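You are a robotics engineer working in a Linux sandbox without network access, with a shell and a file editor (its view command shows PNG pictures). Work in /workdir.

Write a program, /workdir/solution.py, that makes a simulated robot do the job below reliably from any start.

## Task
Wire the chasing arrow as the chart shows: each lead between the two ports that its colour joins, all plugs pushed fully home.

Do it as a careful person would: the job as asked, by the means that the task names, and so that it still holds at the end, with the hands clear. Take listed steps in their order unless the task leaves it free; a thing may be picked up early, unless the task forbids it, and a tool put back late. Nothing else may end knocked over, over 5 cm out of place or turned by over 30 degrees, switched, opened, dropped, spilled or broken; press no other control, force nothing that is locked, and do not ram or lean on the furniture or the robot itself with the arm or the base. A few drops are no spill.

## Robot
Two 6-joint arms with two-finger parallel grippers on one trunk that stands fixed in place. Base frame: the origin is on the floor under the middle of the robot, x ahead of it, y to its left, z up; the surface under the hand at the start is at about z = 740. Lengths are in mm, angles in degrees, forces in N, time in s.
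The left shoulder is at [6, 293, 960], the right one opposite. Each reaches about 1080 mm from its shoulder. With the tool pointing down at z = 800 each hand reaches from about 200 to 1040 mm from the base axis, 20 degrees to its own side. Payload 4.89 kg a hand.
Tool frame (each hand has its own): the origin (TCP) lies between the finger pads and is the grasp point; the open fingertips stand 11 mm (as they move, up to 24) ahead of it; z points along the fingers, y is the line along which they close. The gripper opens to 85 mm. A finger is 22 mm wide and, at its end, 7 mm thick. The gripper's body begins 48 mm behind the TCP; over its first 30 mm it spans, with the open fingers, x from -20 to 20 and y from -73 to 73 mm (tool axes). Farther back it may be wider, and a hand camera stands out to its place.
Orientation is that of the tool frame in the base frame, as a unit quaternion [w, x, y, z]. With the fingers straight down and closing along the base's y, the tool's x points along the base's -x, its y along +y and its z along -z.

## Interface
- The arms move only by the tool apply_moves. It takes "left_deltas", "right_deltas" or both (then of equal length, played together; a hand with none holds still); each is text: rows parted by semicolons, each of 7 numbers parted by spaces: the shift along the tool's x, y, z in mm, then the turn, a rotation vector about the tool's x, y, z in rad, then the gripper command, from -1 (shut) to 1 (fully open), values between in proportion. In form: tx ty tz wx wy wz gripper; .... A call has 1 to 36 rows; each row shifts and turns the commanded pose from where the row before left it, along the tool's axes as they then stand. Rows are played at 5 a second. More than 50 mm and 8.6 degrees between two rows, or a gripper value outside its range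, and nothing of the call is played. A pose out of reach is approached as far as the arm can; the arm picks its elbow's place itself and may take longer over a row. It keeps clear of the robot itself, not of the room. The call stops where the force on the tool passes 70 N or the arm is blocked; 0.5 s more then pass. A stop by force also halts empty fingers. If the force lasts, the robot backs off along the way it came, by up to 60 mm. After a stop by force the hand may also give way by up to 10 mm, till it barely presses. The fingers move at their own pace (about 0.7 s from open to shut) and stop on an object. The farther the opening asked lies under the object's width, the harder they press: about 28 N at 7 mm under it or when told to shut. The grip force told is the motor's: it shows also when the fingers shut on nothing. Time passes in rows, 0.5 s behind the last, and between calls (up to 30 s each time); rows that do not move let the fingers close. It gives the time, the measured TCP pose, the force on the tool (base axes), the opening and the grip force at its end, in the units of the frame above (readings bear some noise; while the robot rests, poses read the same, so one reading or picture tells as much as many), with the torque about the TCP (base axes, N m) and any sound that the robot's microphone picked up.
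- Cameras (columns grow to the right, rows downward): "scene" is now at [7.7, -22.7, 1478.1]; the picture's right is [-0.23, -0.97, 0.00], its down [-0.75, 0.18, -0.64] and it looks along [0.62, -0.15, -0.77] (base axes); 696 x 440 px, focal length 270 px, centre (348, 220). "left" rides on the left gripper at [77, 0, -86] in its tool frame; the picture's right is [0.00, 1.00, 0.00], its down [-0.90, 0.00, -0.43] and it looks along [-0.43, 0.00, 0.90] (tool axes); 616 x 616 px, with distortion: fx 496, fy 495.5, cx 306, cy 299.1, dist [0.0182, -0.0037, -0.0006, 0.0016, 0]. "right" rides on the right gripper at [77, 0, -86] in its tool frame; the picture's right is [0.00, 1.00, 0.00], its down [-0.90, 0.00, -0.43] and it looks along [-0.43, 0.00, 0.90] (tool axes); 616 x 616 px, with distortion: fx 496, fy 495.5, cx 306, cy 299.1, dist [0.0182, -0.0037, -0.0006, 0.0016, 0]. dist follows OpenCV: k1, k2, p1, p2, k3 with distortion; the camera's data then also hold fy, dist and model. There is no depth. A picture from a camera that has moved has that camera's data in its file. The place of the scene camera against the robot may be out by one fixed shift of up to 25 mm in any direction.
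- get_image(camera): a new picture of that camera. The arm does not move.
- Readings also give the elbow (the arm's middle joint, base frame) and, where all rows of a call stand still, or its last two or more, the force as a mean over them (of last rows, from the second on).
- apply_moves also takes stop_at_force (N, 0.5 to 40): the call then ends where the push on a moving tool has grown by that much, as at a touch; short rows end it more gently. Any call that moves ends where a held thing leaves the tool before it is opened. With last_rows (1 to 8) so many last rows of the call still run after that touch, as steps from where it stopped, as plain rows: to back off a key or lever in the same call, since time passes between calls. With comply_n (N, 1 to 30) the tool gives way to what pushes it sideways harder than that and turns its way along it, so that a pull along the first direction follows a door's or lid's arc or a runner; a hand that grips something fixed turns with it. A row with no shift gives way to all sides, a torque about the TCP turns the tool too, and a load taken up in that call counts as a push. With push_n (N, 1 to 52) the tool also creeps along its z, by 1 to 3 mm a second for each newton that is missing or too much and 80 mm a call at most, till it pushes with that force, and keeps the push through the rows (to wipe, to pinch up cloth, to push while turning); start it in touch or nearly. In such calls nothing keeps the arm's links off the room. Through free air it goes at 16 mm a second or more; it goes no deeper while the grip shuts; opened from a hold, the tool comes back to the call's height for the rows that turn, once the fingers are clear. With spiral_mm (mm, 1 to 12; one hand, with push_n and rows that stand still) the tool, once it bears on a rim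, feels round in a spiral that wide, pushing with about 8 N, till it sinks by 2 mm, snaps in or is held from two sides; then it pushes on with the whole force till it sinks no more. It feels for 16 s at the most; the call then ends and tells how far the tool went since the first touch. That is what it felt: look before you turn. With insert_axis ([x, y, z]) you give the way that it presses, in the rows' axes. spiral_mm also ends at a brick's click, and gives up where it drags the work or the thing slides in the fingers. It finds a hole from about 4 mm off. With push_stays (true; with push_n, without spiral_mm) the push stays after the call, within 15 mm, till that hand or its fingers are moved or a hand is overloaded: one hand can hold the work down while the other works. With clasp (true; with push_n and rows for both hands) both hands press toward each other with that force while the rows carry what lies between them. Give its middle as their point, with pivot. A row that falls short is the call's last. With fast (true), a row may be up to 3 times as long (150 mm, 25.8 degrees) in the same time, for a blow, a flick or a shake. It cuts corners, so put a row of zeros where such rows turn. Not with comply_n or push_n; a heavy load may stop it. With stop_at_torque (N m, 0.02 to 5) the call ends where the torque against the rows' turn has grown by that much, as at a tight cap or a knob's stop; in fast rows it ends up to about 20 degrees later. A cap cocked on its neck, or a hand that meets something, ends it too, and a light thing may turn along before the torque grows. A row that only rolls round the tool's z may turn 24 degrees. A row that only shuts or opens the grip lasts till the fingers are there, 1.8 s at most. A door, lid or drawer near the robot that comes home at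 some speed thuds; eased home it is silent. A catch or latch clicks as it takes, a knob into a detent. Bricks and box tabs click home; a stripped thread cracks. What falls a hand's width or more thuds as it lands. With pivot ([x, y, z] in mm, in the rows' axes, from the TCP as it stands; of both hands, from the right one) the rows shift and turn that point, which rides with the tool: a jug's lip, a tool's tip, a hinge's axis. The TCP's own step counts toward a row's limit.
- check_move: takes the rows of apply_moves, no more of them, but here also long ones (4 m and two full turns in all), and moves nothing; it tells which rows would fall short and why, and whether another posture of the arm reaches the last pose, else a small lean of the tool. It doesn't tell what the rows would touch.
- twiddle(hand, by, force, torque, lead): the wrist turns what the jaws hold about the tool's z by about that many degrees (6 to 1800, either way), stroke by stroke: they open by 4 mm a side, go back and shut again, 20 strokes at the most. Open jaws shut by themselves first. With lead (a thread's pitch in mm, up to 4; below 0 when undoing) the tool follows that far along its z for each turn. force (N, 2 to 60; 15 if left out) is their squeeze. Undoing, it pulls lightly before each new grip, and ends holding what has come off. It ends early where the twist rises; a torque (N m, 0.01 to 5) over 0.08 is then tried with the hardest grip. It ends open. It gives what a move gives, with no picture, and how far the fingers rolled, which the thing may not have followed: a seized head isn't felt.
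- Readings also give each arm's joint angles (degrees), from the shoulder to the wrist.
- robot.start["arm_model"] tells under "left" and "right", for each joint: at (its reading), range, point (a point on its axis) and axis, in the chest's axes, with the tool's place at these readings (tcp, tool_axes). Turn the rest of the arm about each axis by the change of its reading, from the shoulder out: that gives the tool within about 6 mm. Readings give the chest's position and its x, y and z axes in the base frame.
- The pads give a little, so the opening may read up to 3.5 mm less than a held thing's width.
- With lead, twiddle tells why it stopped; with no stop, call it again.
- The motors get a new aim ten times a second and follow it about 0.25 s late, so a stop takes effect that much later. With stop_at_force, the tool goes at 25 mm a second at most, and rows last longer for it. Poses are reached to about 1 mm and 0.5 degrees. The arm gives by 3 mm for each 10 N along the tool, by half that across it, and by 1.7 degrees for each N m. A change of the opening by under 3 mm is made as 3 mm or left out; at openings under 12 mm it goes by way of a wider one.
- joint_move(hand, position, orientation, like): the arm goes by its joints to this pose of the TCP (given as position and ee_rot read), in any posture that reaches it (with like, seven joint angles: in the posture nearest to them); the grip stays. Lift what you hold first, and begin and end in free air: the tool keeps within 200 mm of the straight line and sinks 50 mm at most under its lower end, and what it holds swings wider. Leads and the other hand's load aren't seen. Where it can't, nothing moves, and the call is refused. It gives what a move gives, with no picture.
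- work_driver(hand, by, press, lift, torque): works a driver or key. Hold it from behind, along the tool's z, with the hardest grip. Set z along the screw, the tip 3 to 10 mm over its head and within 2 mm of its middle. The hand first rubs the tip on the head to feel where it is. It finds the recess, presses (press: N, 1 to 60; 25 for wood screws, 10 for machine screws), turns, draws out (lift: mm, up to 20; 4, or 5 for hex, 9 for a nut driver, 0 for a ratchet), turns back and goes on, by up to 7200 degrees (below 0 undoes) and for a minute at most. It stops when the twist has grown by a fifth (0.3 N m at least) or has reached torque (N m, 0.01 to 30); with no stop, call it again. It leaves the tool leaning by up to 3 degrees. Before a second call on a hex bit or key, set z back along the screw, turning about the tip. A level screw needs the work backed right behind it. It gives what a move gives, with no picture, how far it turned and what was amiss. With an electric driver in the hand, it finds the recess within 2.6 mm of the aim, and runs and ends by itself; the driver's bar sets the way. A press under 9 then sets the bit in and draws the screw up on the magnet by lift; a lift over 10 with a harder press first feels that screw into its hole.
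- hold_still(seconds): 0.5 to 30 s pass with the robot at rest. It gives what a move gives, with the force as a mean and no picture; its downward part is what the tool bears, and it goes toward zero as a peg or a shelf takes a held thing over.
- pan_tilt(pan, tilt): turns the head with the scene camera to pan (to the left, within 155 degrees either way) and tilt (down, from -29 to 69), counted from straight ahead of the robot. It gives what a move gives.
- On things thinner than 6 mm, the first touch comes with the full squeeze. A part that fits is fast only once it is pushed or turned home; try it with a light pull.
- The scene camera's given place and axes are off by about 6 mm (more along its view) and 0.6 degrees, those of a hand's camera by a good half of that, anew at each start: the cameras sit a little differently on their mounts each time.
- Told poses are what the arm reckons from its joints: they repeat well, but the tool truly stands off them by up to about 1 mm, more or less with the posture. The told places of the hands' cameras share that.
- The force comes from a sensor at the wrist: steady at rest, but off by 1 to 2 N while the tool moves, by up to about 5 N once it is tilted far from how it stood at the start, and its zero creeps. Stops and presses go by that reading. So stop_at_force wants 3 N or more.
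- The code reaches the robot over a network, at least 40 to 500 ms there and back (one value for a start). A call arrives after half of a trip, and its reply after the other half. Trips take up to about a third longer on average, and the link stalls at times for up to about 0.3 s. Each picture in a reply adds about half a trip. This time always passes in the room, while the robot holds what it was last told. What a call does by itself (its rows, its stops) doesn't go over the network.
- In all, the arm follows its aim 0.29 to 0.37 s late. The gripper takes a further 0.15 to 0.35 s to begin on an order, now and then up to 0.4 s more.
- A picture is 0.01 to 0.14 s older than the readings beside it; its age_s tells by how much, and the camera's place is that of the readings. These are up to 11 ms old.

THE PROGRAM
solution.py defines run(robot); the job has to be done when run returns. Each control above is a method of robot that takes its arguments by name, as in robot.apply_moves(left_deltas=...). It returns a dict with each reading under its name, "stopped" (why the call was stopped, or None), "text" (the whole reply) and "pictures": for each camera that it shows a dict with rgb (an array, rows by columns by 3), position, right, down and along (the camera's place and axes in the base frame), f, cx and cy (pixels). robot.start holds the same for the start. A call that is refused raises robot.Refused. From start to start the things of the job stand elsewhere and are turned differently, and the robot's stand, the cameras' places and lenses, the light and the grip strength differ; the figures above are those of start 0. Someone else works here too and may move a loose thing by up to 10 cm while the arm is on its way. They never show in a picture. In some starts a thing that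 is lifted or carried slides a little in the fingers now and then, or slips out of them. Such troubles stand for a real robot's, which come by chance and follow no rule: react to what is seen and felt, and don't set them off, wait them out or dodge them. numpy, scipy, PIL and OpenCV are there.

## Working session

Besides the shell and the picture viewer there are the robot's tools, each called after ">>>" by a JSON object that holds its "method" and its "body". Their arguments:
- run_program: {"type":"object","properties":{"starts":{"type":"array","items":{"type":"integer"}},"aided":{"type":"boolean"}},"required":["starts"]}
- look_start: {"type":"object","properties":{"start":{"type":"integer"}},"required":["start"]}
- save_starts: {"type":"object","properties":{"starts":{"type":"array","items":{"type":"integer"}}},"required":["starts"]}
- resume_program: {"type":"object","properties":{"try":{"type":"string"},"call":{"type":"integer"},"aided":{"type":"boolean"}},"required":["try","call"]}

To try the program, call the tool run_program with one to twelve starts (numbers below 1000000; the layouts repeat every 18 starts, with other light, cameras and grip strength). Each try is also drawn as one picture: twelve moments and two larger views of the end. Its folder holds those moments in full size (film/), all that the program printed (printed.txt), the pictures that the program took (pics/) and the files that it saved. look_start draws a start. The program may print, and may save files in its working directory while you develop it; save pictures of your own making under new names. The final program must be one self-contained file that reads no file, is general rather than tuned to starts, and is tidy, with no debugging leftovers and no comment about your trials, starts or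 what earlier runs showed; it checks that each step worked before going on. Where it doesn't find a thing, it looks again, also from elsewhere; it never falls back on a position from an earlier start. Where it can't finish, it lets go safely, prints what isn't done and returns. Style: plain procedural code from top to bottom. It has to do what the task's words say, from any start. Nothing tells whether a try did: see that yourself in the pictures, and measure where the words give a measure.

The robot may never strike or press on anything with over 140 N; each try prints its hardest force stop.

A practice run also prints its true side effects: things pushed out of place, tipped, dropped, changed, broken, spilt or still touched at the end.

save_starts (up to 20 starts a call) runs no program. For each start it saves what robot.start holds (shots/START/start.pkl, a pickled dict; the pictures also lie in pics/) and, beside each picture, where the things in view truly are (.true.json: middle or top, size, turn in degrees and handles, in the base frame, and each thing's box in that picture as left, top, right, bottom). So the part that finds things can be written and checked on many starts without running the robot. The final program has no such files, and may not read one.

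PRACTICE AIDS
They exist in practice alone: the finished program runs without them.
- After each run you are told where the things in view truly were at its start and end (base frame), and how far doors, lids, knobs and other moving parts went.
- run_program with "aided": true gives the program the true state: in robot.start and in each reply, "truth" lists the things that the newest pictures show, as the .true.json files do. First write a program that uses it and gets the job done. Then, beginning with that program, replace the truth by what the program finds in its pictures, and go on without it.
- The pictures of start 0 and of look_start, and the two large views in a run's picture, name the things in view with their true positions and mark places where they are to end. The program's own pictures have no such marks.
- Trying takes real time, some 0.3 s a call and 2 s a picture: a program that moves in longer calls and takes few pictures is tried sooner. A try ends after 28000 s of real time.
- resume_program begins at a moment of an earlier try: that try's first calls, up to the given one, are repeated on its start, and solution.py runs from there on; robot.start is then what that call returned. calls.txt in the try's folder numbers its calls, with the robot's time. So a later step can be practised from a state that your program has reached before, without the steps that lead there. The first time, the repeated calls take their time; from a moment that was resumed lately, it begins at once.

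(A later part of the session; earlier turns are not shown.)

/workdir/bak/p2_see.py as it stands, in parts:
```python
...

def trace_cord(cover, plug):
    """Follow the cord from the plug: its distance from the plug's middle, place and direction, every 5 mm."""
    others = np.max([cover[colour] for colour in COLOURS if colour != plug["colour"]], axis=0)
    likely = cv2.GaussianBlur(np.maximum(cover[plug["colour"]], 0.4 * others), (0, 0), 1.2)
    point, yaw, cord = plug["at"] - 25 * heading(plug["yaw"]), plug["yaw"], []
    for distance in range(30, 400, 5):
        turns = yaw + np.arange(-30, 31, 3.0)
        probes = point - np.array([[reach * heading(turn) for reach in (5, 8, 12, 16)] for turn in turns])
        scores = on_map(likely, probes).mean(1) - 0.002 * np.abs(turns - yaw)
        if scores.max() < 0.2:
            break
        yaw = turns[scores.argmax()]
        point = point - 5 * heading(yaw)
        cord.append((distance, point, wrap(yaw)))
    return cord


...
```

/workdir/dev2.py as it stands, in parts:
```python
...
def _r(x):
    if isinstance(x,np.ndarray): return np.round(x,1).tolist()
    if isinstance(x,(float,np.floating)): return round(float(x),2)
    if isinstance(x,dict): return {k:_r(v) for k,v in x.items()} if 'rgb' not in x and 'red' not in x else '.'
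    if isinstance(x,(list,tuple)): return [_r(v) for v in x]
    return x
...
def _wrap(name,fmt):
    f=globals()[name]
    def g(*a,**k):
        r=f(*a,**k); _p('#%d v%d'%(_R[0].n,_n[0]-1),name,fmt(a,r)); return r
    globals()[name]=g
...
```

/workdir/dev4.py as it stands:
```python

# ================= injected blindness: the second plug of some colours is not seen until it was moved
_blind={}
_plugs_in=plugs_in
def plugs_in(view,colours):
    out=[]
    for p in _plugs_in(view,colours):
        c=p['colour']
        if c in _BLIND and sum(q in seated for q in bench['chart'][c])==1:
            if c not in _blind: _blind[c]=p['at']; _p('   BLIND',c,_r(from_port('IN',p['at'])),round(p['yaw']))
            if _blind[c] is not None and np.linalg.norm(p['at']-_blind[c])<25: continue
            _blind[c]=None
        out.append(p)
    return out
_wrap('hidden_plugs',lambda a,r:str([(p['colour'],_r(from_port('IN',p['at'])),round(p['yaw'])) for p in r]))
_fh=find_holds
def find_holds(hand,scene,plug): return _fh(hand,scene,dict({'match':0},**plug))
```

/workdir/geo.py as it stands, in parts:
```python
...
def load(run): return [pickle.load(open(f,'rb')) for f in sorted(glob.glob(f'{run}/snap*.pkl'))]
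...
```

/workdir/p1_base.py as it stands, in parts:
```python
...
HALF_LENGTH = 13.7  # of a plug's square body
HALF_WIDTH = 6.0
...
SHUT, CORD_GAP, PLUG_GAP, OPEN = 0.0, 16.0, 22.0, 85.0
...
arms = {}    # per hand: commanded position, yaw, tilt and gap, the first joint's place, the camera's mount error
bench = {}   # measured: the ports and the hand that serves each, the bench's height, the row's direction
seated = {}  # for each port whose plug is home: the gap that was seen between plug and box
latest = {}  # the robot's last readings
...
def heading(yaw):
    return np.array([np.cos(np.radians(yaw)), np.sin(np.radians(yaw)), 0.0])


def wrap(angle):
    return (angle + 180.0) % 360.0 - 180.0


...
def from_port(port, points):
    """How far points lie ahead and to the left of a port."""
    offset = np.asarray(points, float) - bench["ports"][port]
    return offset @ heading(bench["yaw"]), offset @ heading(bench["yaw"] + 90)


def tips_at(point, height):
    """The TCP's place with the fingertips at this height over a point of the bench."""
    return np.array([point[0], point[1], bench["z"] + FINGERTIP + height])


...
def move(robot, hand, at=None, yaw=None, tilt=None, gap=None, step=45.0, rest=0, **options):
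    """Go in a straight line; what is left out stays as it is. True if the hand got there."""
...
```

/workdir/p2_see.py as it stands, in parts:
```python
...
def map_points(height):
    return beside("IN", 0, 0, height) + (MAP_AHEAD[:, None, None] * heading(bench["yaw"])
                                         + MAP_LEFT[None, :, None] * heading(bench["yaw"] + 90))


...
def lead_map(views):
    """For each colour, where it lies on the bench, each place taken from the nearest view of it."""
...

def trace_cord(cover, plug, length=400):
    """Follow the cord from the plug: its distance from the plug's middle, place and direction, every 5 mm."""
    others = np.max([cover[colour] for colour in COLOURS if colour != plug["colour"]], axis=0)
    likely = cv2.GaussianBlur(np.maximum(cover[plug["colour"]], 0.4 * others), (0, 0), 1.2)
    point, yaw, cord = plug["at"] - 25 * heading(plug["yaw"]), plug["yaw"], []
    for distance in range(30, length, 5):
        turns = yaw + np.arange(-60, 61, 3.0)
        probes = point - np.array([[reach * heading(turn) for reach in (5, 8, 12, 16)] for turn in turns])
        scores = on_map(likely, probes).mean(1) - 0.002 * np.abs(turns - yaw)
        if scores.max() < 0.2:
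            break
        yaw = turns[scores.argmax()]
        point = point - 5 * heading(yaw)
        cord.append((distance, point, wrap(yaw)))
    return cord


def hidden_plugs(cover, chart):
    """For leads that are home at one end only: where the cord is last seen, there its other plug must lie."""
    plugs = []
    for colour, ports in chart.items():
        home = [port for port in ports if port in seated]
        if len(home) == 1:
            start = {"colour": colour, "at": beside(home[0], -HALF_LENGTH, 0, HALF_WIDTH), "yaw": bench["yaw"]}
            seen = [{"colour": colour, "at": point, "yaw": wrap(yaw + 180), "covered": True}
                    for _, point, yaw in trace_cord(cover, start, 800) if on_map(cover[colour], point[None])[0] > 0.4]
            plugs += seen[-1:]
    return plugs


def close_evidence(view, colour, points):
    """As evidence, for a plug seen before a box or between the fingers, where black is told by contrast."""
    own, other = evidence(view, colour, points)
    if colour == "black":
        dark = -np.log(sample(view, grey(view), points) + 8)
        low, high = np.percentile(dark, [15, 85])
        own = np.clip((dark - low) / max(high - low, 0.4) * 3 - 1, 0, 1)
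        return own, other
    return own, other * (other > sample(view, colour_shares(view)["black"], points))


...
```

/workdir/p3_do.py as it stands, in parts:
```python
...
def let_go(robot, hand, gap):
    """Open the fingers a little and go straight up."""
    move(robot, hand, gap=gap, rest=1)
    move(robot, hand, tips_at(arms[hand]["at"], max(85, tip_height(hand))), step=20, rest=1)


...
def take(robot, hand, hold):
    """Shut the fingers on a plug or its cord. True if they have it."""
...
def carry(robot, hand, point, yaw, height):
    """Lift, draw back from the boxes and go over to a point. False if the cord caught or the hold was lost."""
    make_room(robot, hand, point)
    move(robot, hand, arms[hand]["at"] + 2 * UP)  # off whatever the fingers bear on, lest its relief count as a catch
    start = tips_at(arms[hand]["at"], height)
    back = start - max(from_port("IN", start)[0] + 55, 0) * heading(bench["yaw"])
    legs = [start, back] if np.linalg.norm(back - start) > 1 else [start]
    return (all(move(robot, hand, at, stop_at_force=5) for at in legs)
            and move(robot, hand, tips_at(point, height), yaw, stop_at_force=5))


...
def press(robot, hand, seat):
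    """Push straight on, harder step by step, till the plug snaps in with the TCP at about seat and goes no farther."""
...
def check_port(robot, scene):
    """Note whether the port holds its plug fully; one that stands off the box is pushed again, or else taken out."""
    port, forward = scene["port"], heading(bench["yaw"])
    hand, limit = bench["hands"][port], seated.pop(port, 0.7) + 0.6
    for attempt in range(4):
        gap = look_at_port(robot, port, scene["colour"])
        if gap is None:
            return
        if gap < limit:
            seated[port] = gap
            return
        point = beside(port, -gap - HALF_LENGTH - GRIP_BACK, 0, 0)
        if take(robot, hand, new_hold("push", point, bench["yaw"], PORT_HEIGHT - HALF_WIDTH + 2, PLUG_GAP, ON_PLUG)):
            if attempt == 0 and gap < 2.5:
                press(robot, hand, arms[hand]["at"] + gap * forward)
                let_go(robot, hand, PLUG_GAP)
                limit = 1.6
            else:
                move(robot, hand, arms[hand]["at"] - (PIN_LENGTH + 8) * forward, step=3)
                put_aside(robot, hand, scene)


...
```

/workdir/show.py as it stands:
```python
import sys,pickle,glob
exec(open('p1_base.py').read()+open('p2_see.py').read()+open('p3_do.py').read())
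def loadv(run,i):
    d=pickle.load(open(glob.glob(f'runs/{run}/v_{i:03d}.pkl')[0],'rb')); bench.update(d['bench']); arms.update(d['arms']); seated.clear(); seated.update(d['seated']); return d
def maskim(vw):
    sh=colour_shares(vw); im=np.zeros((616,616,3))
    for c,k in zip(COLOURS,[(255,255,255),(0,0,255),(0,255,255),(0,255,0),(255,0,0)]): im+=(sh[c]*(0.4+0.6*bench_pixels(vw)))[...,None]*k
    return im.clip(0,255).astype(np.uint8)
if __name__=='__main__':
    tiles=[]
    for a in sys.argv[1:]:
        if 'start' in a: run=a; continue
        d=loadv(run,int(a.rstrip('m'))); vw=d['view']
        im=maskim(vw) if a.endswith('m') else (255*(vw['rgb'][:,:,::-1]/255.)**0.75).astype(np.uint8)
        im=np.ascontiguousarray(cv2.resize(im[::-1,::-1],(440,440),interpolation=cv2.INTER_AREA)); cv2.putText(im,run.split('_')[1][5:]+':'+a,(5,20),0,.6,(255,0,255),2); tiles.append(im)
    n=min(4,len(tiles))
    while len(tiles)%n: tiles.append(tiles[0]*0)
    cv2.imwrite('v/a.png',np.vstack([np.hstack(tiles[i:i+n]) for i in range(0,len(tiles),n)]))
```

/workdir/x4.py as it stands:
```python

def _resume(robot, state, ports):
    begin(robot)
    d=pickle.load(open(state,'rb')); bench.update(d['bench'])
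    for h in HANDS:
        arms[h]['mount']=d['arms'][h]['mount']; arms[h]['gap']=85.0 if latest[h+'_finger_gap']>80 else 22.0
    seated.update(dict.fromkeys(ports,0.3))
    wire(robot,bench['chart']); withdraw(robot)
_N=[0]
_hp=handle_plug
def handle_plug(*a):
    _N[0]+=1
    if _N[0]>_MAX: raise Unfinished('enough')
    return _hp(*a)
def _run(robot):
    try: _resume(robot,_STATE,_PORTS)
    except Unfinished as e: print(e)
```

```bash
cd /workdir && python3 - <<'E'
import pickle,glob,numpy as np
last=None
for f in sorted(glob.glob('runs/035_start36013/v_*.pkl')):
    d=pickle.load(open(f,'rb'))
    for t in d['truth'] or []:
        if t['name']=='blue plug' and abs(t['centre'][1]+375)<10 and t['centre'][2]>760:
            s=(tuple(t['centre']),t['yaw'],t['tilt'])
            if s[0]!=last: print(f[-7:-4],d['call'],s); last=s[0]
E
sed -n '/#377 v82 hidden/,$p' runs/035_start36013/log.txt | grep -E "find_holds| take |STOP|clear_spot| rake " | cut -c1-175 | head -50
```

```text
015 132 ((816.0, -375.0, 788.0), -90.0, 92)
016 145 ((851.0, -375.0, 768.0), -90.0, 91)
096 428 ((850.0, -373.0, 768.0), -96.0, 91)
144 566 ((849.0, -373.0, 768.0), -96.0, 91)
211 772 ((849.0, -374.0, 768.0), -93.0, 91)
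704 #379 v83 find_holds r red u,v [-93.44, -393.89] yaw -144 m 0.00 cov 1 -> ['pin']
709    #382 right STOP: the force on the tool changed by as much as was asked; the c | heard None [750.4, -354.6, 767.8] F [-1.0, -0.1, 1.7] gap 16.1 0.2 []
720 #386 v83 take right s=pin False tip 3.9 gap 0.0 F 0.1
765 #413 v95 find_holds r blue u,v [-64.35, -421.97] yaw -42 m 0.00 cov 1 -> [115, 300, 325, 350, 'R60', 'R100', 'R140', 'R180']
771    #416 right STOP: the force on the tool changed by as much as was asked; the c | heard None [727.5, -279.2, 764.2] F [-0.7, -0.1, 1.5] gap 16.1 0.1 []
778 #418 v95 take right s=115 True tip 0.3 gap 3.6 F 27.6
778    #419 right STOP: the force on the tool changed by as much as was asked; the c | heard None [719.3, -270.8, 767.1] F [-1.0, -0.7, 0.6] gap 3.6 27.4 []
780 #419 v95 clear_spot [-120.0, -484.0]
783    #422 right STOP: the force on the tool changed by as much as was asked; the c | heard None [695.9, -303.9, 803.9] F [2.3, -1.3, 0.0] gap 3.6 28.3 []
838 #452 v107 find_holds r red u,v [-88.48, -403.35] yaw -141 m 0.00 cov 1 -> ['pin']
842    #455 right STOP: the force on the tool changed by as much as was asked; the c | heard None [755.8, -365.3, 767.7] F [-1.1, -0.1, 1.4] gap 16.4 0.1 []
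851 #458 v107 take right s=pin False tip 4.2 gap None F 0.1
896 #485 v119 find_holds r blue u,v [-100.53, -156.68] yaw 15 m 0.00 cov 1 -> ['pin']
910 #491 v119 take right s=pin False tip 2.0 gap 0.0 F 0.0
955 #518 v131 find_holds r blue u,v [-100.14, -154.59] yaw 30 m 0.00 cov 1 -> ['pin']
960    #521 right STOP: the force on the tool changed by as much as was asked; the c | heard None [787.4, -86.1, 771.6] F [-0.7, 0.5, 1.7] gap 15.6 0.1 []
968 #524 v131 take right s=pin False tip 7.9 gap None F 0.0
1014 #551 v143 find_holds r blue u,v [-67.97, -415.69] yaw -36 m 0.00 cov 1 -> [80, 105, 250, 275, 300, 'R60', 'R100', 'R140', 'R180']
1020    #554 right STOP: the force on the tool changed by as much as was asked; the c | heard None [732.9, -314.1, 764.3] F [-1.4, 0.3, 1.2] gap 16.1 0.7 []
1028 #556 v143 take right s=80 True tip 0.4 gap 2.9 F 28.0
1028    #557 right STOP: the force on the tool changed by as much as was asked; the c | heard None [728.8, -310.3, 766.5] F [1.0, -1.0, 0.6] gap 2.9 27.8 []
1029 #557 v143 clear_spot [-120.0, -488.0]
1032    #560 right STOP: the force on the tool changed by as much as was asked; the c | heard None [722.5, -323.3, 803.2] F [2.0, -1.4, -0.5] gap 2.9 27.5 []
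1086 #590 v155 find_holds r red u,v [-87.85, -404.18] yaw -138 m 0.00 cov 1 -> ['pin']
1091    #593 right STOP: the force on the tool changed by as much as was asked; the c | heard None [757.7, -366.6, 767.7] F [-1.2, -0.2, 2.1] gap 16.1 0.2 []
1107 #597 v155 take right s=pin False tip 4.0 gap 0.0 F 0.1
1151 #624 v167 find_holds r red u,v [-89.43, -401.79] yaw -141 m 0.00 cov 1 -> ['pin']
1156    #627 right STOP: the force on the tool changed by as much as was asked; the c | heard None [754.4, -363.8, 767.9] F [-1.4, 0.1, 2.4] gap 15.6 0.1 []
1164 #630 v167 take right s=pin False tip 4.1 gap None F 0.1
1209 #657 v179 find_holds r blue u,v [-101.01, -162.3] yaw -6 m 0.00 cov 1 -> ['pin', 'R60']
1217    #661 right STOP: the force on the tool changed by as much as was asked; the c | heard None [732.2, -70.8, 766.6] F [-1.4, -0.2, 2.5] gap 34.1 1.0 []
1225 #664 v179 take right s=R60 False tip 3.0 gap None F 0.0
1273 #692 v191 find_holds r blue u,v [-103.72, -165.89] yaw -51 m 0.00 cov 1 -> [75, 100, 'pin', 125, 150, 175, 'R60', 'R100', 'R140', 'R180']
1279    #695 right STOP: the force on the tool changed by as much as was asked; the c | heard None [672.5, -84.4, 764.1] F [-1.2, 0.1, 1.2] gap 16.1 0.0 []
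1287 #697 v191 take right s=100 True tip 0.2 gap 3.1 F 27.9
1289 #698 v191 clear_spot [-146.0, -228.0]
1337 #724 v200 find_holds r blue u,v [-182.77, -192.06] yaw -0 m 0.92 cov 0 -> ['B', 'B', 'B', 45, 70, 95, 120, 'pin', 145, 170, 195, 'R60', 'R100', 'R140', 'R180']
1348 #728 v200 take right s=B True tip 5.0 gap 12.0 F 27.9
1348 #728 v200 clear_spot [-154.0, -232.0]
1390 #753 v209 find_holds r blue u,v [-154.71, -232.43] yaw -27 m 0.97 cov 0 -> ['SQ', 'B', 'B', 'B', 80, 105, 'pin', 130, 155, 180, 'R60', 'R100', 'R140', 'R180']
1402 #757 v209 take right s=SQ True tip 2.8 gap 12.0 F 28.1
1418    #765 right STOP: None | heard snap [845.8, -109.0, 788.6] F [-11.6, 0.1, 1.4] gap 12.0 28.0 []
1466 #795 v222 find_holds r red u,v [-90.12, -400.38] yaw -138 m 0.00 cov 1 -> ['pin']
1471    #798 right STOP: the force on the tool changed by as much as was asked; the c | heard None [755.0, -363.4, 767.9] F [-1.2, -0.8, 2.3] gap 16.4 0.1 []
1480 #801 v222 take right s=pin False tip 4.2 gap None F 0.1
1518 #825 v233 find_holds r red u,v [-89.56, -401.27] yaw -141 m 0.00 cov 1 -> ['pin']
1523    #828 right STOP: the force on the tool changed by as much as was asked; the c | heard None [755.7, -363.5, 767.8] F [-1.8, -0.3, 2.3] gap 16.4 0.2 []
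1538 #832 v233 take right s=pin False tip 3.9 gap 0.0 F 0.1
```

```bash
cd /workdir && python3 - <<'E'
p2=open('p2_see.py').read()
def rep(src,a,b):
    assert src.count(a)==1,(src.count(a),a); return src.replace(a,b)
p2=rep(p2,'def trace_cord(cover, plug, length=400):','def trace_cord(cover, plug):')
p2=rep(p2,'range(30, length, 5)','range(30, 400, 5)')
a=p2.index('def hidden_plugs('); b=p2.index('def close_evidence(')
p2=p2[:a]+'''def hidden_plugs(cover, chart):
    """For leads that are home at one end only, a guess at the other plug: where the cord is seen farthest from home."""
    plugs, points = [], map_points(HALF_WIDTH)
    for colour, ports in chart.items():
        home = [bench["ports"][port] for port in ports if port in seated]
        pieces, _ = ndimage.label(cover[colour] > 0.5)
        cord = points[(pieces > 0) & (np.bincount(pieces.ravel())[pieces] > 120)]
        if len(home) == 1 and len(cord):
            end = cord[np.linalg.norm(cord - home[0], axis=1).argmax()]
            at = cord[np.linalg.norm(cord - end, axis=1) < 25].mean(0)
            x, y, _ = at - cord[np.linalg.norm(cord - end, axis=1) < 50].mean(0)
            plugs.append({"colour": colour, "at": at, "yaw": np.degrees(np.arctan2(y, x)), "covered": True})
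    return plugs


'''+p2[b:]
open('p2_see.py','w').write(p2)
E
cat > t_hid.py <<'E'
from show import *
import re
for run in sys.argv[1:]:
    for l in open(f'runs/{run}/log.txt'):
        m=re.search(r'v(\d+) survey (\d) views',l)
        if m and m[2]=='8':
            n=int(m[1]); ds=[loadv(run,i) for i in range(n-7,n+1)]
            T=[t for d in ds for t in d['truth'] if t['name'].endswith('plug') and t['centre'][2]<760]
            out=[]
            for p in hidden_plugs(lead_map([d['view'] for d in ds]),bench['chart']):
                t=min([t for t in T if t['name'].startswith(p['colour'])],key=lambda t:np.linalg.norm(t['centre']-p['at']))
                out.append('%s %.0f/%.0f'%(p['colour'],np.linalg.norm(t['centre']-p['at']),wrap(p['yaw']-t['yaw']-90)))
            print(run,n,out)
E
python3 t_hid.py 035_start36013 035_start54002 035_start54005 | awk 'NR%2'
```

```text
035_start36013 24 ['green 2/-1', 'blue 6/-2']
035_start36013 46 ['red 2/92', 'blue 97/143']
035_start36013 68 ['red 2/92', 'blue 93/110']
035_start36013 91 ['black 119/-147', 'red 2/92', 'blue 96/136']
035_start36013 115 ['black 112/-135', 'red 3/92', 'blue 92/133']
035_start36013 139 ['black 119/-145', 'red 2/91', 'blue 94/141']
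035_start36013 163 ['black 114/-135', 'red 2/91', 'blue 91/130']
035_start36013 187 ['black 118/-145', 'red 3/92', 'blue 92/133']
035_start36013 208 ['black 118/-144', 'red 2/-180', 'blue 126/170']
035_start36013 230 ['black 114/-134', 'red 2/179']
035_start54002 33 ['red 2/2', 'yellow 1/-1']
035_start54002 55 ['red 3/1', 'blue 1/-0']
035_start54002 78 ['black 6/1', 'red 2/0', 'blue 2/0']
035_start54002 100 ['black 6/-0', 'blue 2/0']
035_start54002 122 ['black 1/2', 'blue 2/0']
035_start54002 143 ['black 7/1']
035_start54005 26 ['red 3/1', 'green 2/-0']
035_start54005 56 ['blue 3/1']
035_start54005 78 ['blue 3/1']
035_start54005 100 ['black 41/-172', 'blue 3/-0']
035_start54005 122 ['black 39/-168', 'blue 3/0']
035_start54005 143 ['black 2/-3']
```

```bash
cd /workdir && python3 - <<'E'
p2=open('p2_see.py').read()
a=p2.index('def hidden_plugs('); b=p2.index('def close_evidence(')
p2=p2[:a]+'''def hidden_plugs(cover, chart):
    """For leads that are home at one end only, a guess at the other plug: the farthest place where the cord ends."""
    plugs, points = [], map_points(HALF_WIDTH)
    for colour, ports in chart.items():
        home = [bench["ports"][port] for port in ports if port in seated]
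        pieces, _ = ndimage.label(cover[colour] > 0.5)
        cord = (pieces > 0) & (np.bincount(pieces.ravel())[pieces] > 120)
        ahead, left = np.gradient(-np.log(ndimage.gaussian_filter(1.0 * cord, 12) + 1e-9))  # where it thins out
        ends = cord & (np.hypot(ahead, left) > 0.05)
        if len(home) == 1 and ends.any():
            end = np.unravel_index((np.linalg.norm(points - home[0], axis=2) * ends).argmax(), ends.shape)
            yaw = wrap(bench["yaw"] + np.degrees(np.arctan2(left[end], ahead[end])))
            plugs.append({"colour": colour, "at": points[end] - HALF_LENGTH * heading(yaw), "yaw": yaw, "covered": True})
    return plugs


'''+p2[b:]
open('p2_see.py','w').write(p2)
E
python3 t_hid.py 035_start36013 035_start54002 035_start54005 | awk 'NR%2'
```

```text
035_start36013 24 ['green 1/-22', 'blue 6/35']
035_start36013 46 ['red 1/112', 'blue 7/57']
035_start36013 68 ['red 2/112', 'blue 9/56']
035_start36013 91 ['black 4/-55', 'red 2/109', 'blue 9/54']
035_start36013 115 ['black 3/-46', 'red 3/77', 'blue 5/-122']
035_start36013 139 ['black 4/-56', 'red 3/67', 'blue 9/62']
035_start36013 163 ['black 3/-49', 'red 2/70', 'blue 9/57']
035_start36013 187 ['black 3/-45', 'red 3/68', 'blue 9/124']
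035_start36013 208 ['black 4/-52', 'red 2/170', 'blue 8/116']
035_start36013 230 ['black 3/-46', 'red 2/162']
035_start54002 33 ['red 1/29', 'yellow 2/-25']
035_start54002 55 ['red 2/24', 'blue 1/16']
035_start54002 78 ['black 7/8', 'red 2/25', 'blue 1/18']
035_start54002 100 ['black 8/5', 'blue 1/25']
035_start54002 122 ['black 1/34', 'blue 1/21']
035_start54002 143 ['black 9/4']
035_start54005 26 ['red 2/6', 'green 2/34']
035_start54005 56 ['blue 3/-22']
035_start54005 78 ['blue 3/-22']
035_start54005 100 ['black 5/-50', 'blue 4/-29']
035_start54005 122 ['black 5/-51', 'blue 3/-18']
035_start54005 143 ['black 5/-67']
```

```bash
cd /workdir && python3 - <<'E'
p2=open('p2_see.py').read()
a=p2.index('def hidden_plugs('); b=p2.index('def close_evidence(')
p2=p2[:a]+'''def hidden_plugs(cover, chart):
    """For leads that are home at one end only, a guess at the other plug: the farthest place where the cord ends."""
    plugs = []
    for colour, ports in chart.items():
        home = [bench["ports"][port] for port in ports if port in seated]
        pieces, _ = ndimage.label(cover[colour] > 0.5)
        cord = map_points(HALF_WIDTH)[(pieces > 0) & (np.bincount(pieces.ravel())[pieces] > 120)]
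        ends = [point for point in cord[::5] if np.linalg.norm(middle_near(cord, point, 25) - point) > 9]
        if len(home) == 1 and ends:
            end = max(ends, key=lambda end: np.linalg.norm(end - home[0]))
            at = middle_near(cord, end, 25)
            x, y, _ = at - middle_near(cord, end, 45)
            plugs.append({"colour": colour, "at": at, "yaw": np.degrees(np.arctan2(y, x)), "covered": True})
    return plugs


'''+p2[b:]
p2=p2.replace('def hidden_plugs(','''def middle_near(points, centre, radius):
    return points[np.linalg.norm(points - centre, axis=1) < radius].mean(0)


def hidden_plugs(''')
open('p2_see.py','w').write(p2)
E
python3 t_hid.py 035_start36013 035_start54002 035_start54005 | awk 'NR%2' | cut -c10- | tr '\n' ' '
(cat p1_base.py p2_see.py p3_do.py dev2.py dev4.py x4.py; echo "_BLIND=('red','blue','black'); _STATE='/workdir/runs/035_start36013/v_079.pkl'; _PORTS=['OUT','2','3','A','B','C','D']; _MAX=22") > solution.py; sed -n 368,372p runs/035_start36013/calls.txt
```

```text
36013 24 ['green 1/-2', 'blue 6/-7'] 36013 46 ['red 1/90', 'blue 17/177'] 36013 68 ['red 2/92', 'blue 21/168'] 36013 91 ['black 1/-2', 'red 2/92', 'blue 20/146'] 36013 115 ['black 2/-2', 'red 2/91', 'blue 6/-1'] 36013 139 ['black 1/-2', 'red 2/91', 'blue 12/2'] 36013 163 ['black 2/-2', 'red 2/91', 'blue 5/0'] 36013 187 ['black 2/-3', 'red 2/92', 'blue 6/-1'] 36013 208 ['black 1/-2', 'red 1/180', 'blue 3/1'] 36013 230 ['black 1/-2', 'red 2/178'] 54002 33 ['red 2/1', 'yellow 1/-1'] 54002 55 ['red 2/1', 'blue 1/0'] 54002 78 ['black 5/1', 'red 2/1', 'blue 1/0'] 54002 100 ['black 6/-0', 'blue 2/0'] 54002 122 ['black 1/2', 'blue 2/-0'] 54002 143 ['black 5/1'] 54005 26 ['red 3/1', 'green 2/-1'] 54005 56 ['blue 3/1'] 54005 78 ['blue 3/-0'] 54005 100 ['black 0/-1',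 'blue 3/-0'] 54005 122 ['black 1/0', 'blue 2/-0'] 54005 143 ['black 3/0'] 368 685.1 s get_image
369 687.8 s apply_moves
370 689.7 s apply_moves
371 693.6 s apply_moves
372 693.8 s get_image
```

>>> {"method": "resume_program", "body": {"try": "035_start36013", "call": 370, "aided": true}}

```text
start 36013: the program ran to its end; ended at 1404 s after 402 calls; force stops 0; side effects: none; picture: runs/036_start36013/film.png
truly, at the start (base frame, mm): yellow lead middle [603.0, -111.0, 742.0]; yellow plug middle [613.0, 145.0, 746.0], turned -2.0 degrees; yellow plug middle [593.0, -367.0, 746.0], turned 178.0 degrees; blue lead middle [811.0, -345.0, 742.0]; blue plug middle [836.0, -90.0, 746.0], turned -4.0 degrees; blue plug middle [791.0, -600.0, 746.0], turned 175.0 degrees; red lead middle [808.0, -292.0, 743.0]; red plug middle [742.0, -47.0, 746.0], turned 6.0 degrees; green lead middle [775.0, -234.0, 743.0]; green plug middle [806.0, 18.0, 746.0], turned 6.0 degrees; green plug middle [721.0, -484.0, 746.0], turned 171.0 degrees; black lead middle [624.0, 208.0, 742.0]; black plug middle [723.0, 233.0, 746.0], turned -102.0 degrees; black plug middle [704.0, 145.0, 746.0], turned -102.0 degrees; wiring chart middle [1040.0, 48.0, 873.0], turned -90.0 degrees
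truly, at the end (base frame, mm): yellow lead middle [772.0, -235.0, 760.0]; yellow plug middle [851.0, -36.0, 767.0], turned -90.0 degrees; yellow plug middle [851.0, -434.0, 768.0], turned -91.0 degrees; blue lead middle [739.0, -212.0, 753.0]; blue plug middle [850.0, -108.0, 769.0], turned -90.0 degrees; blue plug middle [851.0, -374.0, 768.0], turned -91.0 degrees; red lead middle [765.0, -174.0, 754.0]; red plug middle [851.0, 0.0, 768.0], turned -47.0 degrees; red plug middle [851.0, -315.0, 768.0], turned -90.0 degrees; green lead middle [726.0, -167.0, 754.0]; green plug middle [851.0, -72.0, 768.0], turned -90.0 degrees; green plug middle [851.0, -255.0, 768.0], turned -90.0 degrees; black lead middle [765.0, 126.0, 754.0]; black plug middle [851.0, 55.0, 768.0], turned -90.0 degrees
end 1404.2 calls 402 10
```

```bash
cd /workdir && grep -E "find_holds| take |clear_spot| rake |hidden| press " runs/036_start36013/log.txt | cut -c1-135 | head -60
```

```text
724 #23 v10 hidden_plugs [('black', [-147.47, 56.6], -56), ('red', [-143.57, -110.2], 117), ('blue', [-129.49, -152.11], 104)]
730 #25 v11 find_holds r blue u,v [-129.49, -152.11] yaw 104 m 0.00 cov 1 -> []
772 #50 v22 hidden_plugs [('black', [-147.2, 56.8], -57), ('red', [-143.99, -109.57], 116), ('blue', [-129.45, -152.21], 106)]
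777 #52 v23 find_holds r blue u,v [-129.45, -152.21] yaw 106 m 0.00 cov 1 -> []
820 #77 v34 hidden_plugs [('black', [-147.57, 57.09], -56), ('red', [-143.97, -110.03], 114), ('blue', [-131.72, -151.7], 146)]
827 #80 v35 find_holds l red u,v [-143.97, -110.03] yaw 114 m 0.00 cov 1 -> ['pin', 'R60']
838 #84 v35 take left s=pin True tip 1.1 gap 5.2 F 25.2
838 #84 v35 clear_spot [-112.0, -76.0]
886 #112 v44 find_holds r blue u,v [-74.79, -85.85] yaw 22 m 0.96 cov 0 -> ['B', 'B', 'B', 335, 'R60', 'R100', 'R140', 'R180']
896 #116 v44 take right s=B True tip 6.4 gap 12.0 F 28.0
896 #116 v44 clear_spot [-96.0, -26.0]
943 #144 v53 find_holds r blue u,v [-98.85, -25.36] yaw 42 m 0.96 cov 0 -> ['B', 'B', 'B', 60, 'pin', 'R60', 'R100', 'R140', 'R180']
954 #148 v53 take right s=B True tip 1.4 gap 12.0 F 27.8
954 #148 v53 clear_spot [-80.0, -40.0]
1000 #175 v62 find_holds r blue u,v [-79.9, -40.43] yaw 41 m 0.97 cov 0 -> ['SQ', 'B', 'B', 'B', 65, 'pin', 145, 'R60', 'R100', 'R140',
1010 #179 v62 take right s=SQ True tip 3.2 gap 12.0 F 27.7
1033 #189 v62 press True snap depth -0.2 F [1, 10, 13, 18, 22]
1069 #213 v72 find_holds l red u,v [-133.32, -177.33] yaw -138 m 0.88 cov 0 -> ['B', 'B', 'B', 'pin', 'R60']
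1080 #217 v72 take left s=B True tip 6.3 gap 12.0 F 27.8
1080 #217 v72 clear_spot [-232.0, -270.0]
1124 #245 v81 find_holds l red u,v [-138.31, -179.27] yaw -140 m 0.89 cov 0 -> ['B', 'B', 'B', 'pin', 'R60']
1134 #249 v81 take left s=B True tip 5.8 gap 13.5 F 27.3
1134 #249 v81 clear_spot [-228.0, -282.0]
1186 #277 v90 find_holds l red u,v [-239.41, -286.08] yaw -93 m 0.96 cov 0 -> ['SQ', 'B', 'B', 'B', 45, 'pin', 195, 'R60', 'R100', 'R14
1196 #281 v90 take left s=SQ True tip 2.8 gap 12.0 F 28.0
1226 #292 v91 press True snap depth 1.1 F [0, 5, 8, 12, 20]
1263 #316 v101 hidden_plugs [('black', [-146.66, 56.08], -56)]
1267 #318 v102 find_holds l black u,v [-146.66, 56.08] yaw -56 m 0.00 cov 1 -> [45, 70, 95, 120, 'pin', 145, 170, 195, 'R60', 'R100', '
1279 #323 v102 take left s=45 True tip 0.5 gap 3.6 F 27.5
1282 #324 v102 clear_spot [-102.0, 62.0]
1301 #335 v105 find_holds l black u,v [-104.26, 61.19] yaw -40 m 0.92 cov 0 -> ['SQ', 'B', 'B', 'B', 45, 70, 95, 120, 'pin', 145, 170, 
1311 #339 v105 take left s=SQ True tip 2.8 gap 12.0 F 27.5
1334 #351 v106 press True snap depth 0.7 F [5, 9, 13, 17, 23]
1361 #368 v111 take right s=SQ True tip 24.6 gap 12.0 F 27.6
1371 #375 v111 press True None depth -0.0 F [14, 19, 22, 26, 32]
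```

```bash
cd /workdir && grep -E "look_at_port \('(4|C|D|1)'" runs/036_start36013/log.txt | grep -v None | cut -c1-135; grep -E "STOP" runs/036_start36013/log.txt | sed -n '/^10[3-9]\|^1[1-4]/p' | cut -c1-170 | sed 's/the force on the tool changed by as much as was asked; the c/F/'; python3 - <<'E'
import glob,re,collections
c=collections.Counter(); G=collections.defaultdict(list)
for f in glob.glob('runs/0[23]*/log.txt'):
    for l in open(f):
        m=re.search(r"look_at_port \('(\w+)', '(\w+)'\) (\S+) true \[([\d.]+), ([-\d.]+), ([\d.]+)\] (\S+) (\d+) port \[([\d.]+), ([-\d.]+)",l)
        if m and m[3]!='None' and abs(float(m[5])-float(m[10]))<5:
            k=round(float(m[9])/50-0.3)*50+15-float(m[4]); G[k].append(float(m[3]))
import numpy as np
for k in sorted(G): print(k,len(G[k]),np.percentile(G[k],[0,1,50,99,100]).round(2))
E
```

```text
1037 #193 v63 look_at_port ('4', 'blue') 0.42 true [851.0, -108.0, 768.0] -90.0 90 port [865.1, -109.0, 767.9]
1231 #296 v92 look_at_port ('1', 'red') -0.62 true [851.0, 0.0, 768.0] -47.0 90 port [864.2, 0.3, 768.2]
1346 #361 v110 look_at_port ('1', 'red') -0.62 true [851.0, 0.0, 768.0] -47.0 90 port [864.2, 0.3, 768.2]
1379 #383 v114 look_at_port ('4', 'blue') 0.68 true [850.0, -108.0, 769.0] -90.0 88 port [865.1, -109.0, 767.9]
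1392 #395 v117 look_at_port ('C', 'blue') 0.22 true [851.0, -374.0, 768.0] -91.0 91 port [864.9, -375.9, 767.8]
1397 #399 v118 look_at_port ('D', 'yellow') -0.19 true [851.0, -434.0, 768.0] -91.0 90 port [864.7, -435.9, 767.7]
1084    #221 left STOP: F | heard None [732.7, -122.5, 803.1] F [2.2, 0.4, 0.6] gap 12.0 28.0 []
1086    #222 left STOP: F | heard None [733.2, -121.9, 773.4] F [1.4, -0.1, 3.2] gap 12.0 27.9 []
1219    #289 left STOP: None | heard snap [845.5, -0.2, 789.0] F [-7.5, 0.5, 1.7] gap 12.0 28.1 []
1272    #321 left STOP: F | heard None [692.8, 148.4, 764.4] F [0.9, 0.4, 2.0] gap 16.1 0.1 []
1326    #347 left STOP: None | heard snap [845.2, 54.8, 788.5] F [-9.4, 0.7, 2.2] gap 12.0 27.8 []
14.0 1149 [-1.41 -0.81 -0.05  0.86  1.2 ]
15.0 3 [0.68 0.69 1.19 1.53 1.54]
16.0 1 [3.36 3.36 3.36 3.36 3.36]
17.0 2 [3.78 3.78 3.92 4.05 4.05]
18.0 2 [5.04 5.04 5.28 5.52 5.52]
19.0 16 [5.25 5.28 5.86 6.77 6.8 ]
20.0 6 [6.24 6.25 6.84 6.93 6.93]
```

```bash
cd /workdir && python3 - <<'E'
p3=open('p3_do.py').read(); p1=open('p1_base.py').read()
def rep(src,a,b):
    assert src.count(a)==1,(src.count(a),a); return src.replace(a,b)
p3=rep(p3,'''    return (all(move(robot, hand, at, stop_at_force=5) for at in legs)
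            and move(robot, hand, tips_at(point, height), yaw, stop_at_force=5))
''','''    arrived = (all(move(robot, hand, at, stop_at_force=5) for at in legs)
               and move(robot, hand, tips_at(point, height), yaw, stop_at_force=5))
    if not arrived:  # the tug may have loosened plugs that were home, so the last round is to push them all again
        seated.update(dict.fromkeys(seated, -np.inf))
    return arrived
''')
p3=rep(p3,'''    hand, limit = bench["hands"][port], seated.pop(port, 0.7) + 0.6
    for attempt in range(4):
''','''    hand, limit, pushed = bench["hands"][port], seated.pop(port, 0.7) + 0.5, False
    for _ in range(4):
''')
p3=rep(p3,'''            if attempt == 0 and gap < 2.5:
                press(robot, hand, arms[hand]["at"] + gap * forward)
                let_go(robot, hand, PLUG_GAP)
                limit = 1.6
''','''            if gap < 2.5 and not pushed:
                press(robot, hand, arms[hand]["at"] + gap * forward)
                let_go(robot, hand, PLUG_GAP)
                limit, pushed = 1.6, True
''')
p1=rep(p1,"seated = {}  # for each port whose plug is home: the gap that was seen between plug and box","seated = {}  # for each port whose plug is home: the gap that was seen between plug and box, or -inf if in doubt")
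open('p3_do.py','w').write(p3); open('p1_base.py','w').write(p1)
E
cat >> dev3.py <<'E'
E
cat > dev5.py <<'E'

_fh=find_holds
def find_holds(hand,scene,plug): return _fh(hand,scene,dict({'match':0},**plug))
_wrap('hidden_plugs',lambda a,r:str([(p['colour'],_r(from_port('IN',p['at'])),round(p['yaw'])) for p in r]))
E
cat p1_base.py p2_see.py p3_do.py dev2.py dev5.py dev3.py > solution.py; python3 -m pyflakes solution.py 2>/dev/null | grep -v redefinition; awk 'length>122{print FILENAME": "FNR}' p1_base.py p2_see.py p3_do.py; cat p1_base.py p2_see.py p3_do.py > bak/final_v2.py
```

```text
(no output)
```

>>> {"method": "run_program", "body": {"starts": [72008,72009,72010,72011,72013,72015], "aided": true}}

```text
start 72008: the program ran to its end; ended at 1502 s after 737 calls; force stops 0; side effects: none; picture: runs/037_start72008/film.png
truly, at the start (base frame, mm): yellow lead middle [521.0, -195.0, 742.0]; yellow plug middle [582.0, 54.0, 746.0], turned -13.0 degrees; yellow plug middle [460.0, -444.0, 746.0], turned 166.0 degrees; blue lead middle [599.0, -252.0, 742.0]; blue plug middle [634.0, 2.0, 746.0], turned -5.0 degrees; blue plug middle [563.0, -506.0, 746.0], turned 171.0 degrees; red lead middle [682.0, -280.0, 742.0]; red plug middle [685.0, -30.0, 746.0], turned 12.0 degrees; red plug middle [698.0, -533.0, 746.0], turned -178.0 degrees; green lead middle [693.0, -179.0, 743.0]; green plug middle [632.0, 67.0, 746.0], turned 13.0 degrees; green plug middle [751.0, -426.0, 746.0], turned -171.0 degrees; black lead middle [621.0, 167.0, 742.0]; black plug middle [720.0, 192.0, 746.0], turned -102.0 degrees; black plug middle [701.0, 104.0, 746.0], turned -102.0 degrees
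truly, at the end (base frame, mm): yellow lead middle [721.0, -284.0, 760.0]; yellow plug middle [801.0, -86.0, 768.0], turned -90.0 degrees; yellow plug middle [801.0, -485.0, 769.0], turned -90.0 degrees; blue lead middle [681.0, -292.0, 752.0]; blue plug middle [801.0, -158.0, 768.0], turned -90.0 degrees; blue plug middle [801.0, -425.0, 768.0], turned -90.0 degrees; red lead middle [693.0, -199.0, 750.0]; red plug middle [801.0, -50.0, 768.0], turned -90.0 degrees; red plug middle [801.0, -365.0, 768.0], turned -91.0 degrees; green lead middle [673.0, -213.0, 751.0]; green plug middle [801.0, -122.0, 768.0], turned -90.0 degrees; green plug middle [801.0, -305.0, 768.0], turned -90.0 degrees; black lead middle [715.0, 75.0, 754.0]; black plug middle [801.0, 145.0, 768.0], turned -90.0 degrees; black plug middle [801.0, 5.0, 768.0], turned -90.0 degrees
All ten plugs are home, as the chart shows.
end 1501.4 calls 737 10

start 72009: the program ran to its end; ended at 1748 s after 809 calls; force stops 0; side effects: none; picture: runs/037_start72009/film.png
truly, at the start (base frame, mm): yellow lead middle [583.0, -164.0, 742.0]; yellow plug middle [604.0, 87.0, 746.0], turned 7.0 degrees; yellow plug middle [556.0, -418.0, 746.0], turned 174.0 degrees; blue lead middle [634.0, -226.0, 743.0]; blue plug middle [563.0, 5.0, 747.0], turned 41.0 degrees; blue plug middle [633.0, -479.0, 746.0], turned -176.0 degrees; red lead middle [696.0, -155.0, 742.0]; red plug middle [732.0, 99.0, 746.0], turned -7.0 degrees; red plug middle [662.0, -409.0, 746.0], turned 172.0 degrees; green lead middle [786.0, -245.0, 742.0]; green plug middle [779.0, 12.0, 746.0], turned 1.0 degrees; green plug middle [793.0, -501.0, 746.0], turned -178.0 degrees; black lead middle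 [646.0, 267.0, 742.0]; black plug middle [745.0, 290.0, 746.0], turned -103.0 degrees; black plug middle [725.0, 203.0, 746.0], turned -103.0 degrees; wiring chart middle [989.0, 50.0, 873.0], turned -90.0 degrees
truly, at the end (base frame, mm): yellow lead middle [716.0, -238.0, 756.0]; yellow plug middle [801.0, -37.0, 768.0], turned -86.0 degrees; yellow plug middle [801.0, -434.0, 768.0], turned -91.0 degrees; blue lead middle [700.0, -273.0, 755.0]; blue plug middle [801.0, -108.0, 769.0], turned -89.0 degrees; blue plug middle [801.0, -375.0, 768.0], turned -90.0 degrees; red lead middle [691.0, -156.0, 750.0]; red plug middle [801.0, 0.0, 768.0], turned -90.0 degrees; red plug middle [801.0, -315.0, 768.0], turned -90.0 degrees; green lead middle [695.0, -182.0, 752.0]; green plug middle [801.0, -72.0, 768.0], turned -90.0 degrees; green plug middle [801.0, -255.0, 768.0], turned -90.0 degrees; black lead middle [715.0, 123.0, 753.0]; black plug middle [801.0, 55.0, 768.0], turned -90.0 degrees
All ten plugs are home, as the chart shows.
end 1748.2 calls 809 10

start 72010: the program ran to its end; ended at 1079 s after 677 calls; force stops 0; side effects: none; picture: runs/037_start72010/film.png
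truly, at the start (base frame, mm): yellow lead middle [523.0, -107.0, 742.0]; yellow plug middle [540.0, 138.0, 746.0], turned 14.0 degrees; yellow plug middle [501.0, -356.0, 746.0], turned -177.0 degrees; blue lead middle [650.0, -259.0, 742.0]; blue plug middle [669.0, -5.0, 746.0], turned 0.0 degrees; blue plug middle [637.0, -513.0, 746.0], turned 176.0 degrees; red lead middle [645.0, -102.0, 743.0]; red plug middle [618.0, 150.0, 746.0], turned 8.0 degrees; red plug middle [681.0, -353.0, 746.0], turned 179.0 degrees; green lead middle [529.0, -112.0, 743.0]; green plug middle [501.0, 142.0, 746.0], turned 7.0 degrees; green plug middle [567.0, -365.0, 746.0], turned -173.0 degrees; black lead middle [497.0, 225.0, 742.0]; black plug middle [571.0, 295.0, 746.0], turned -73.0 degrees; black plug middle [598.0, 209.0, 746.0], turned -73.0 degrees; wiring chart middle [896.0, 110.0, 873.0], turned -91.0 degrees
truly, at the end (base frame, mm): yellow lead middle [618.0, -184.0, 755.0]; yellow plug middle [701.0, 14.0, 768.0], turned -89.0 degrees; yellow plug middle [701.0, -385.0, 768.0], turned -91.0 degrees; blue lead middle [599.0, -199.0, 752.0]; blue plug middle [701.0, -58.0, 768.0], turned -90.0 degrees; blue plug middle [701.0, -325.0, 768.0], turned -90.0 degrees; red lead middle [591.0, -109.0, 750.0]; red plug middle [701.0, 50.0, 768.0], turned -90.0 degrees; red plug middle [701.0, -265.0, 767.0], turned -91.0 degrees; green lead middle [572.0, -112.0, 751.0]; green plug middle [701.0, -22.0, 768.0], turned -90.0 degrees; green plug middle [701.0, -205.0, 768.0], turned -90.0 degrees; black lead middle [615.0, 175.0, 754.0]; black plug middle [701.0, 245.0, 768.0], turned -90.0 degrees; black plug middle [701.0, 105.0, 768.0], turned -90.0 degrees
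All ten plugs are home, as the chart shows.
end 1078.8 calls 677 10

start 72011: the program ran to its end; ended at 984 s after 577 calls; force stops 0; side effects: none; picture: runs/037_start72011/film.png
truly, at the start (base frame, mm): yellow lead middle [462.0, -13.0, 742.0]; yellow plug middle [446.0, 243.0, 746.0], turned 4.0 degrees; yellow plug middle [478.0, -269.0, 746.0], turned -177.0 degrees; blue lead middle [652.0, -54.0, 743.0]; blue plug middle [633.0, 201.0, 746.0], turned 0.0 degrees; blue plug middle [667.0, -308.0, 746.0], turned 179.0 degrees; red lead middle [546.0, -112.0, 742.0]; red plug middle [534.0, 143.0, 746.0], turned 3.0 degrees; red plug middle [559.0, -368.0, 746.0], turned -178.0 degrees; green lead middle [655.0, -140.0, 742.0]; green plug middle [704.0, 106.0, 746.0], turned -23.0 degrees; green plug middle [652.0, -395.0, 746.0], turned -180.0 degrees; black lead middle [534.0, 323.0, 742.0]; black plug middle [633.0, 345.0, 746.0], turned -104.0 degrees; black plug middle [612.0, 258.0, 746.0], turned -104.0 degrees; wiring chart middle [889.0, 150.0, 873.0], turned -90.0 degrees
truly, at the end (base frame, mm): yellow lead middle [620.0, -136.0, 761.0]; yellow plug middle [701.0, 64.0, 769.0], turned -90.0 degrees; yellow plug middle [701.0, -335.0, 768.0], turned -91.0 degrees; blue lead middle [583.0, -134.0, 750.0]; blue plug middle [701.0, -8.0, 768.0], turned -90.0 degrees; blue plug middle [701.0, -275.0, 768.0], turned -90.0 degrees; red lead middle [590.0, -58.0, 752.0]; red plug middle [701.0, 100.0, 768.0], turned -90.0 degrees; red plug middle [701.0, -215.0, 768.0], turned -90.0 degrees; green lead middle [573.0, -59.0, 752.0]; green plug middle [701.0, 28.0, 768.0], turned -90.0 degrees; green plug middle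 [701.0, -155.0, 768.0], turned -90.0 degrees; black lead middle [615.0, 225.0, 754.0]; black plug middle [701.0, 295.0, 768.0], turned -90.0 degrees; black plug middle [701.0, 155.0, 768.0], turned -90.0 degrees
All ten plugs are home, as the chart shows.
end 983.8 calls 577 10

start 72013: the program ran to its end; ended at 1836 s after 1012 calls; force stops 0; side effects: none; picture: runs/037_start72013/film.png
truly, at the start (base frame, mm): yellow lead middle [603.0, -111.0, 742.0]; yellow plug middle [613.0, 145.0, 746.0], turned -2.0 degrees; yellow plug middle [593.0, -367.0, 746.0], turned 178.0 degrees; blue lead middle [811.0, -345.0, 742.0]; blue plug middle [836.0, -90.0, 746.0], turned -4.0 degrees; blue plug middle [791.0, -600.0, 746.0], turned 175.0 degrees; red lead middle [808.0, -292.0, 743.0]; red plug middle [742.0, -47.0, 746.0], turned 6.0 degrees; red plug middle [848.0, -537.0, 746.0], turned 170.0 degrees; green lead middle [775.0, -234.0, 743.0]; green plug middle [806.0, 18.0, 746.0], turned 6.0 degrees; green plug middle [721.0, -484.0, 746.0], turned 171.0 degrees; black lead middle [624.0, 208.0, 742.0]; black plug middle [723.0, 233.0, 746.0], turned -102.0 degrees; black plug middle [704.0, 145.0, 746.0], turned -102.0 degrees
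truly, at the end (base frame, mm): yellow lead middle [768.0, -238.0, 759.0]; yellow plug middle [851.0, -36.0, 769.0], turned -89.0 degrees; yellow plug middle [851.0, -435.0, 768.0], turned -90.0 degrees; blue lead middle [742.0, -221.0, 752.0]; blue plug middle [851.0, -108.0, 768.0], turned -90.0 degrees; blue plug middle [851.0, -375.0, 768.0], turned -90.0 degrees; red lead middle [741.0, -163.0, 751.0]; red plug middle [851.0, 0.0, 768.0], turned -90.0 degrees; red plug middle [851.0, -315.0, 768.0], turned -90.0 degrees; green lead middle [723.0, -158.0, 751.0]; green plug middle [851.0, -72.0, 768.0], turned -90.0 degrees; green plug middle [851.0, -255.0, 768.0], turned -90.0 degrees; black lead middle [765.0, 125.0, 754.0]; black plug middle [851.0, 55.0, 768.0], turned -90.0 degrees
All ten plugs are home, as the chart shows.
end 1835.6 calls 1012 10

start 72015: the program ran to its end; ended at 1107 s after 630 calls; force stops 0; side effects: none; picture: runs/037_start72015/film.png
truly, at the start (base frame, mm): yellow lead middle [462.0, -267.0, 742.0]; yellow plug middle [420.0, -15.0, 746.0], turned 10.0 degrees; yellow plug middle [504.0, -520.0, 746.0], turned -171.0 degrees; blue lead middle [644.0, -383.0, 744.0]; blue plug middle [658.0, -133.0, 749.0], turned 11.0 degrees; blue plug middle [638.0, -636.0, 746.0], turned 179.0 degrees; red lead middle [612.0, -293.0, 743.0]; red plug middle [577.0, -43.0, 746.0], turned 2.0 degrees; red plug middle [674.0, -540.0, 746.0], turned -171.0 degrees; green lead middle [621.0, -294.0, 742.0]; green plug middle [667.0, -41.0, 746.0], turned -10.0 degrees; green plug middle [577.0, -547.0, 746.0], turned 173.0 degrees; black lead middle [556.0, 51.0, 742.0]; black plug middle [643.0, 103.0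, 746.0], turned -86.0 degrees; black plug middle [650.0, 13.0, 746.0], turned -86.0 degrees
truly, at the end (base frame, mm): yellow lead middle [619.0, -286.0, 760.0]; yellow plug middle [701.0, -86.0, 769.0], turned -90.0 degrees; yellow plug middle [701.0, -485.0, 768.0], turned -91.0 degrees; blue lead middle [581.0, -297.0, 751.0]; blue plug middle [701.0, -157.0, 768.0], turned -91.0 degrees; blue plug middle [701.0, -425.0, 768.0], turned -90.0 degrees; red lead middle [591.0, -207.0, 752.0]; red plug middle [701.0, -50.0, 768.0], turned -90.0 degrees; red plug middle [701.0, -365.0, 768.0], turned -90.0 degrees; green lead middle [574.0, -219.0, 751.0]; green plug middle [701.0, -122.0, 768.0], turned -90.0 degrees; green plug middle [701.0, -305.0, 768.0], turned -90.0 degrees; black lead middle [615.0, 75.0, 754.0]; black plug middle [701.0, 145.0, 768.0], turned -90.0 degrees; black plug middle [701.0, 5.0, 768.0], turned -90.0 degrees
All ten plugs are home, as the chart shows.
end 1107.2 calls 630 10
```

```bash
cd /workdir && for r in runs/037_*; do echo $r $(grep -c INJECT $r/log.txt) $(grep -c "press True None" $r/log.txt) $(grep -c thud $r/log.txt) $(grep -c hidden_plugs $r/log.txt) $(grep -c "take.*False" $r/log.txt); done
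```

```text
runs/037_start72008 17 0 0 0 0
runs/037_start72009 12 1 0 0 0
runs/037_start72010 14 0 0 0 0
runs/037_start72011 11 1 0 0 0
runs/037_start72013 13 9 0 0 0
runs/037_start72015 10 0 0 0 0
```

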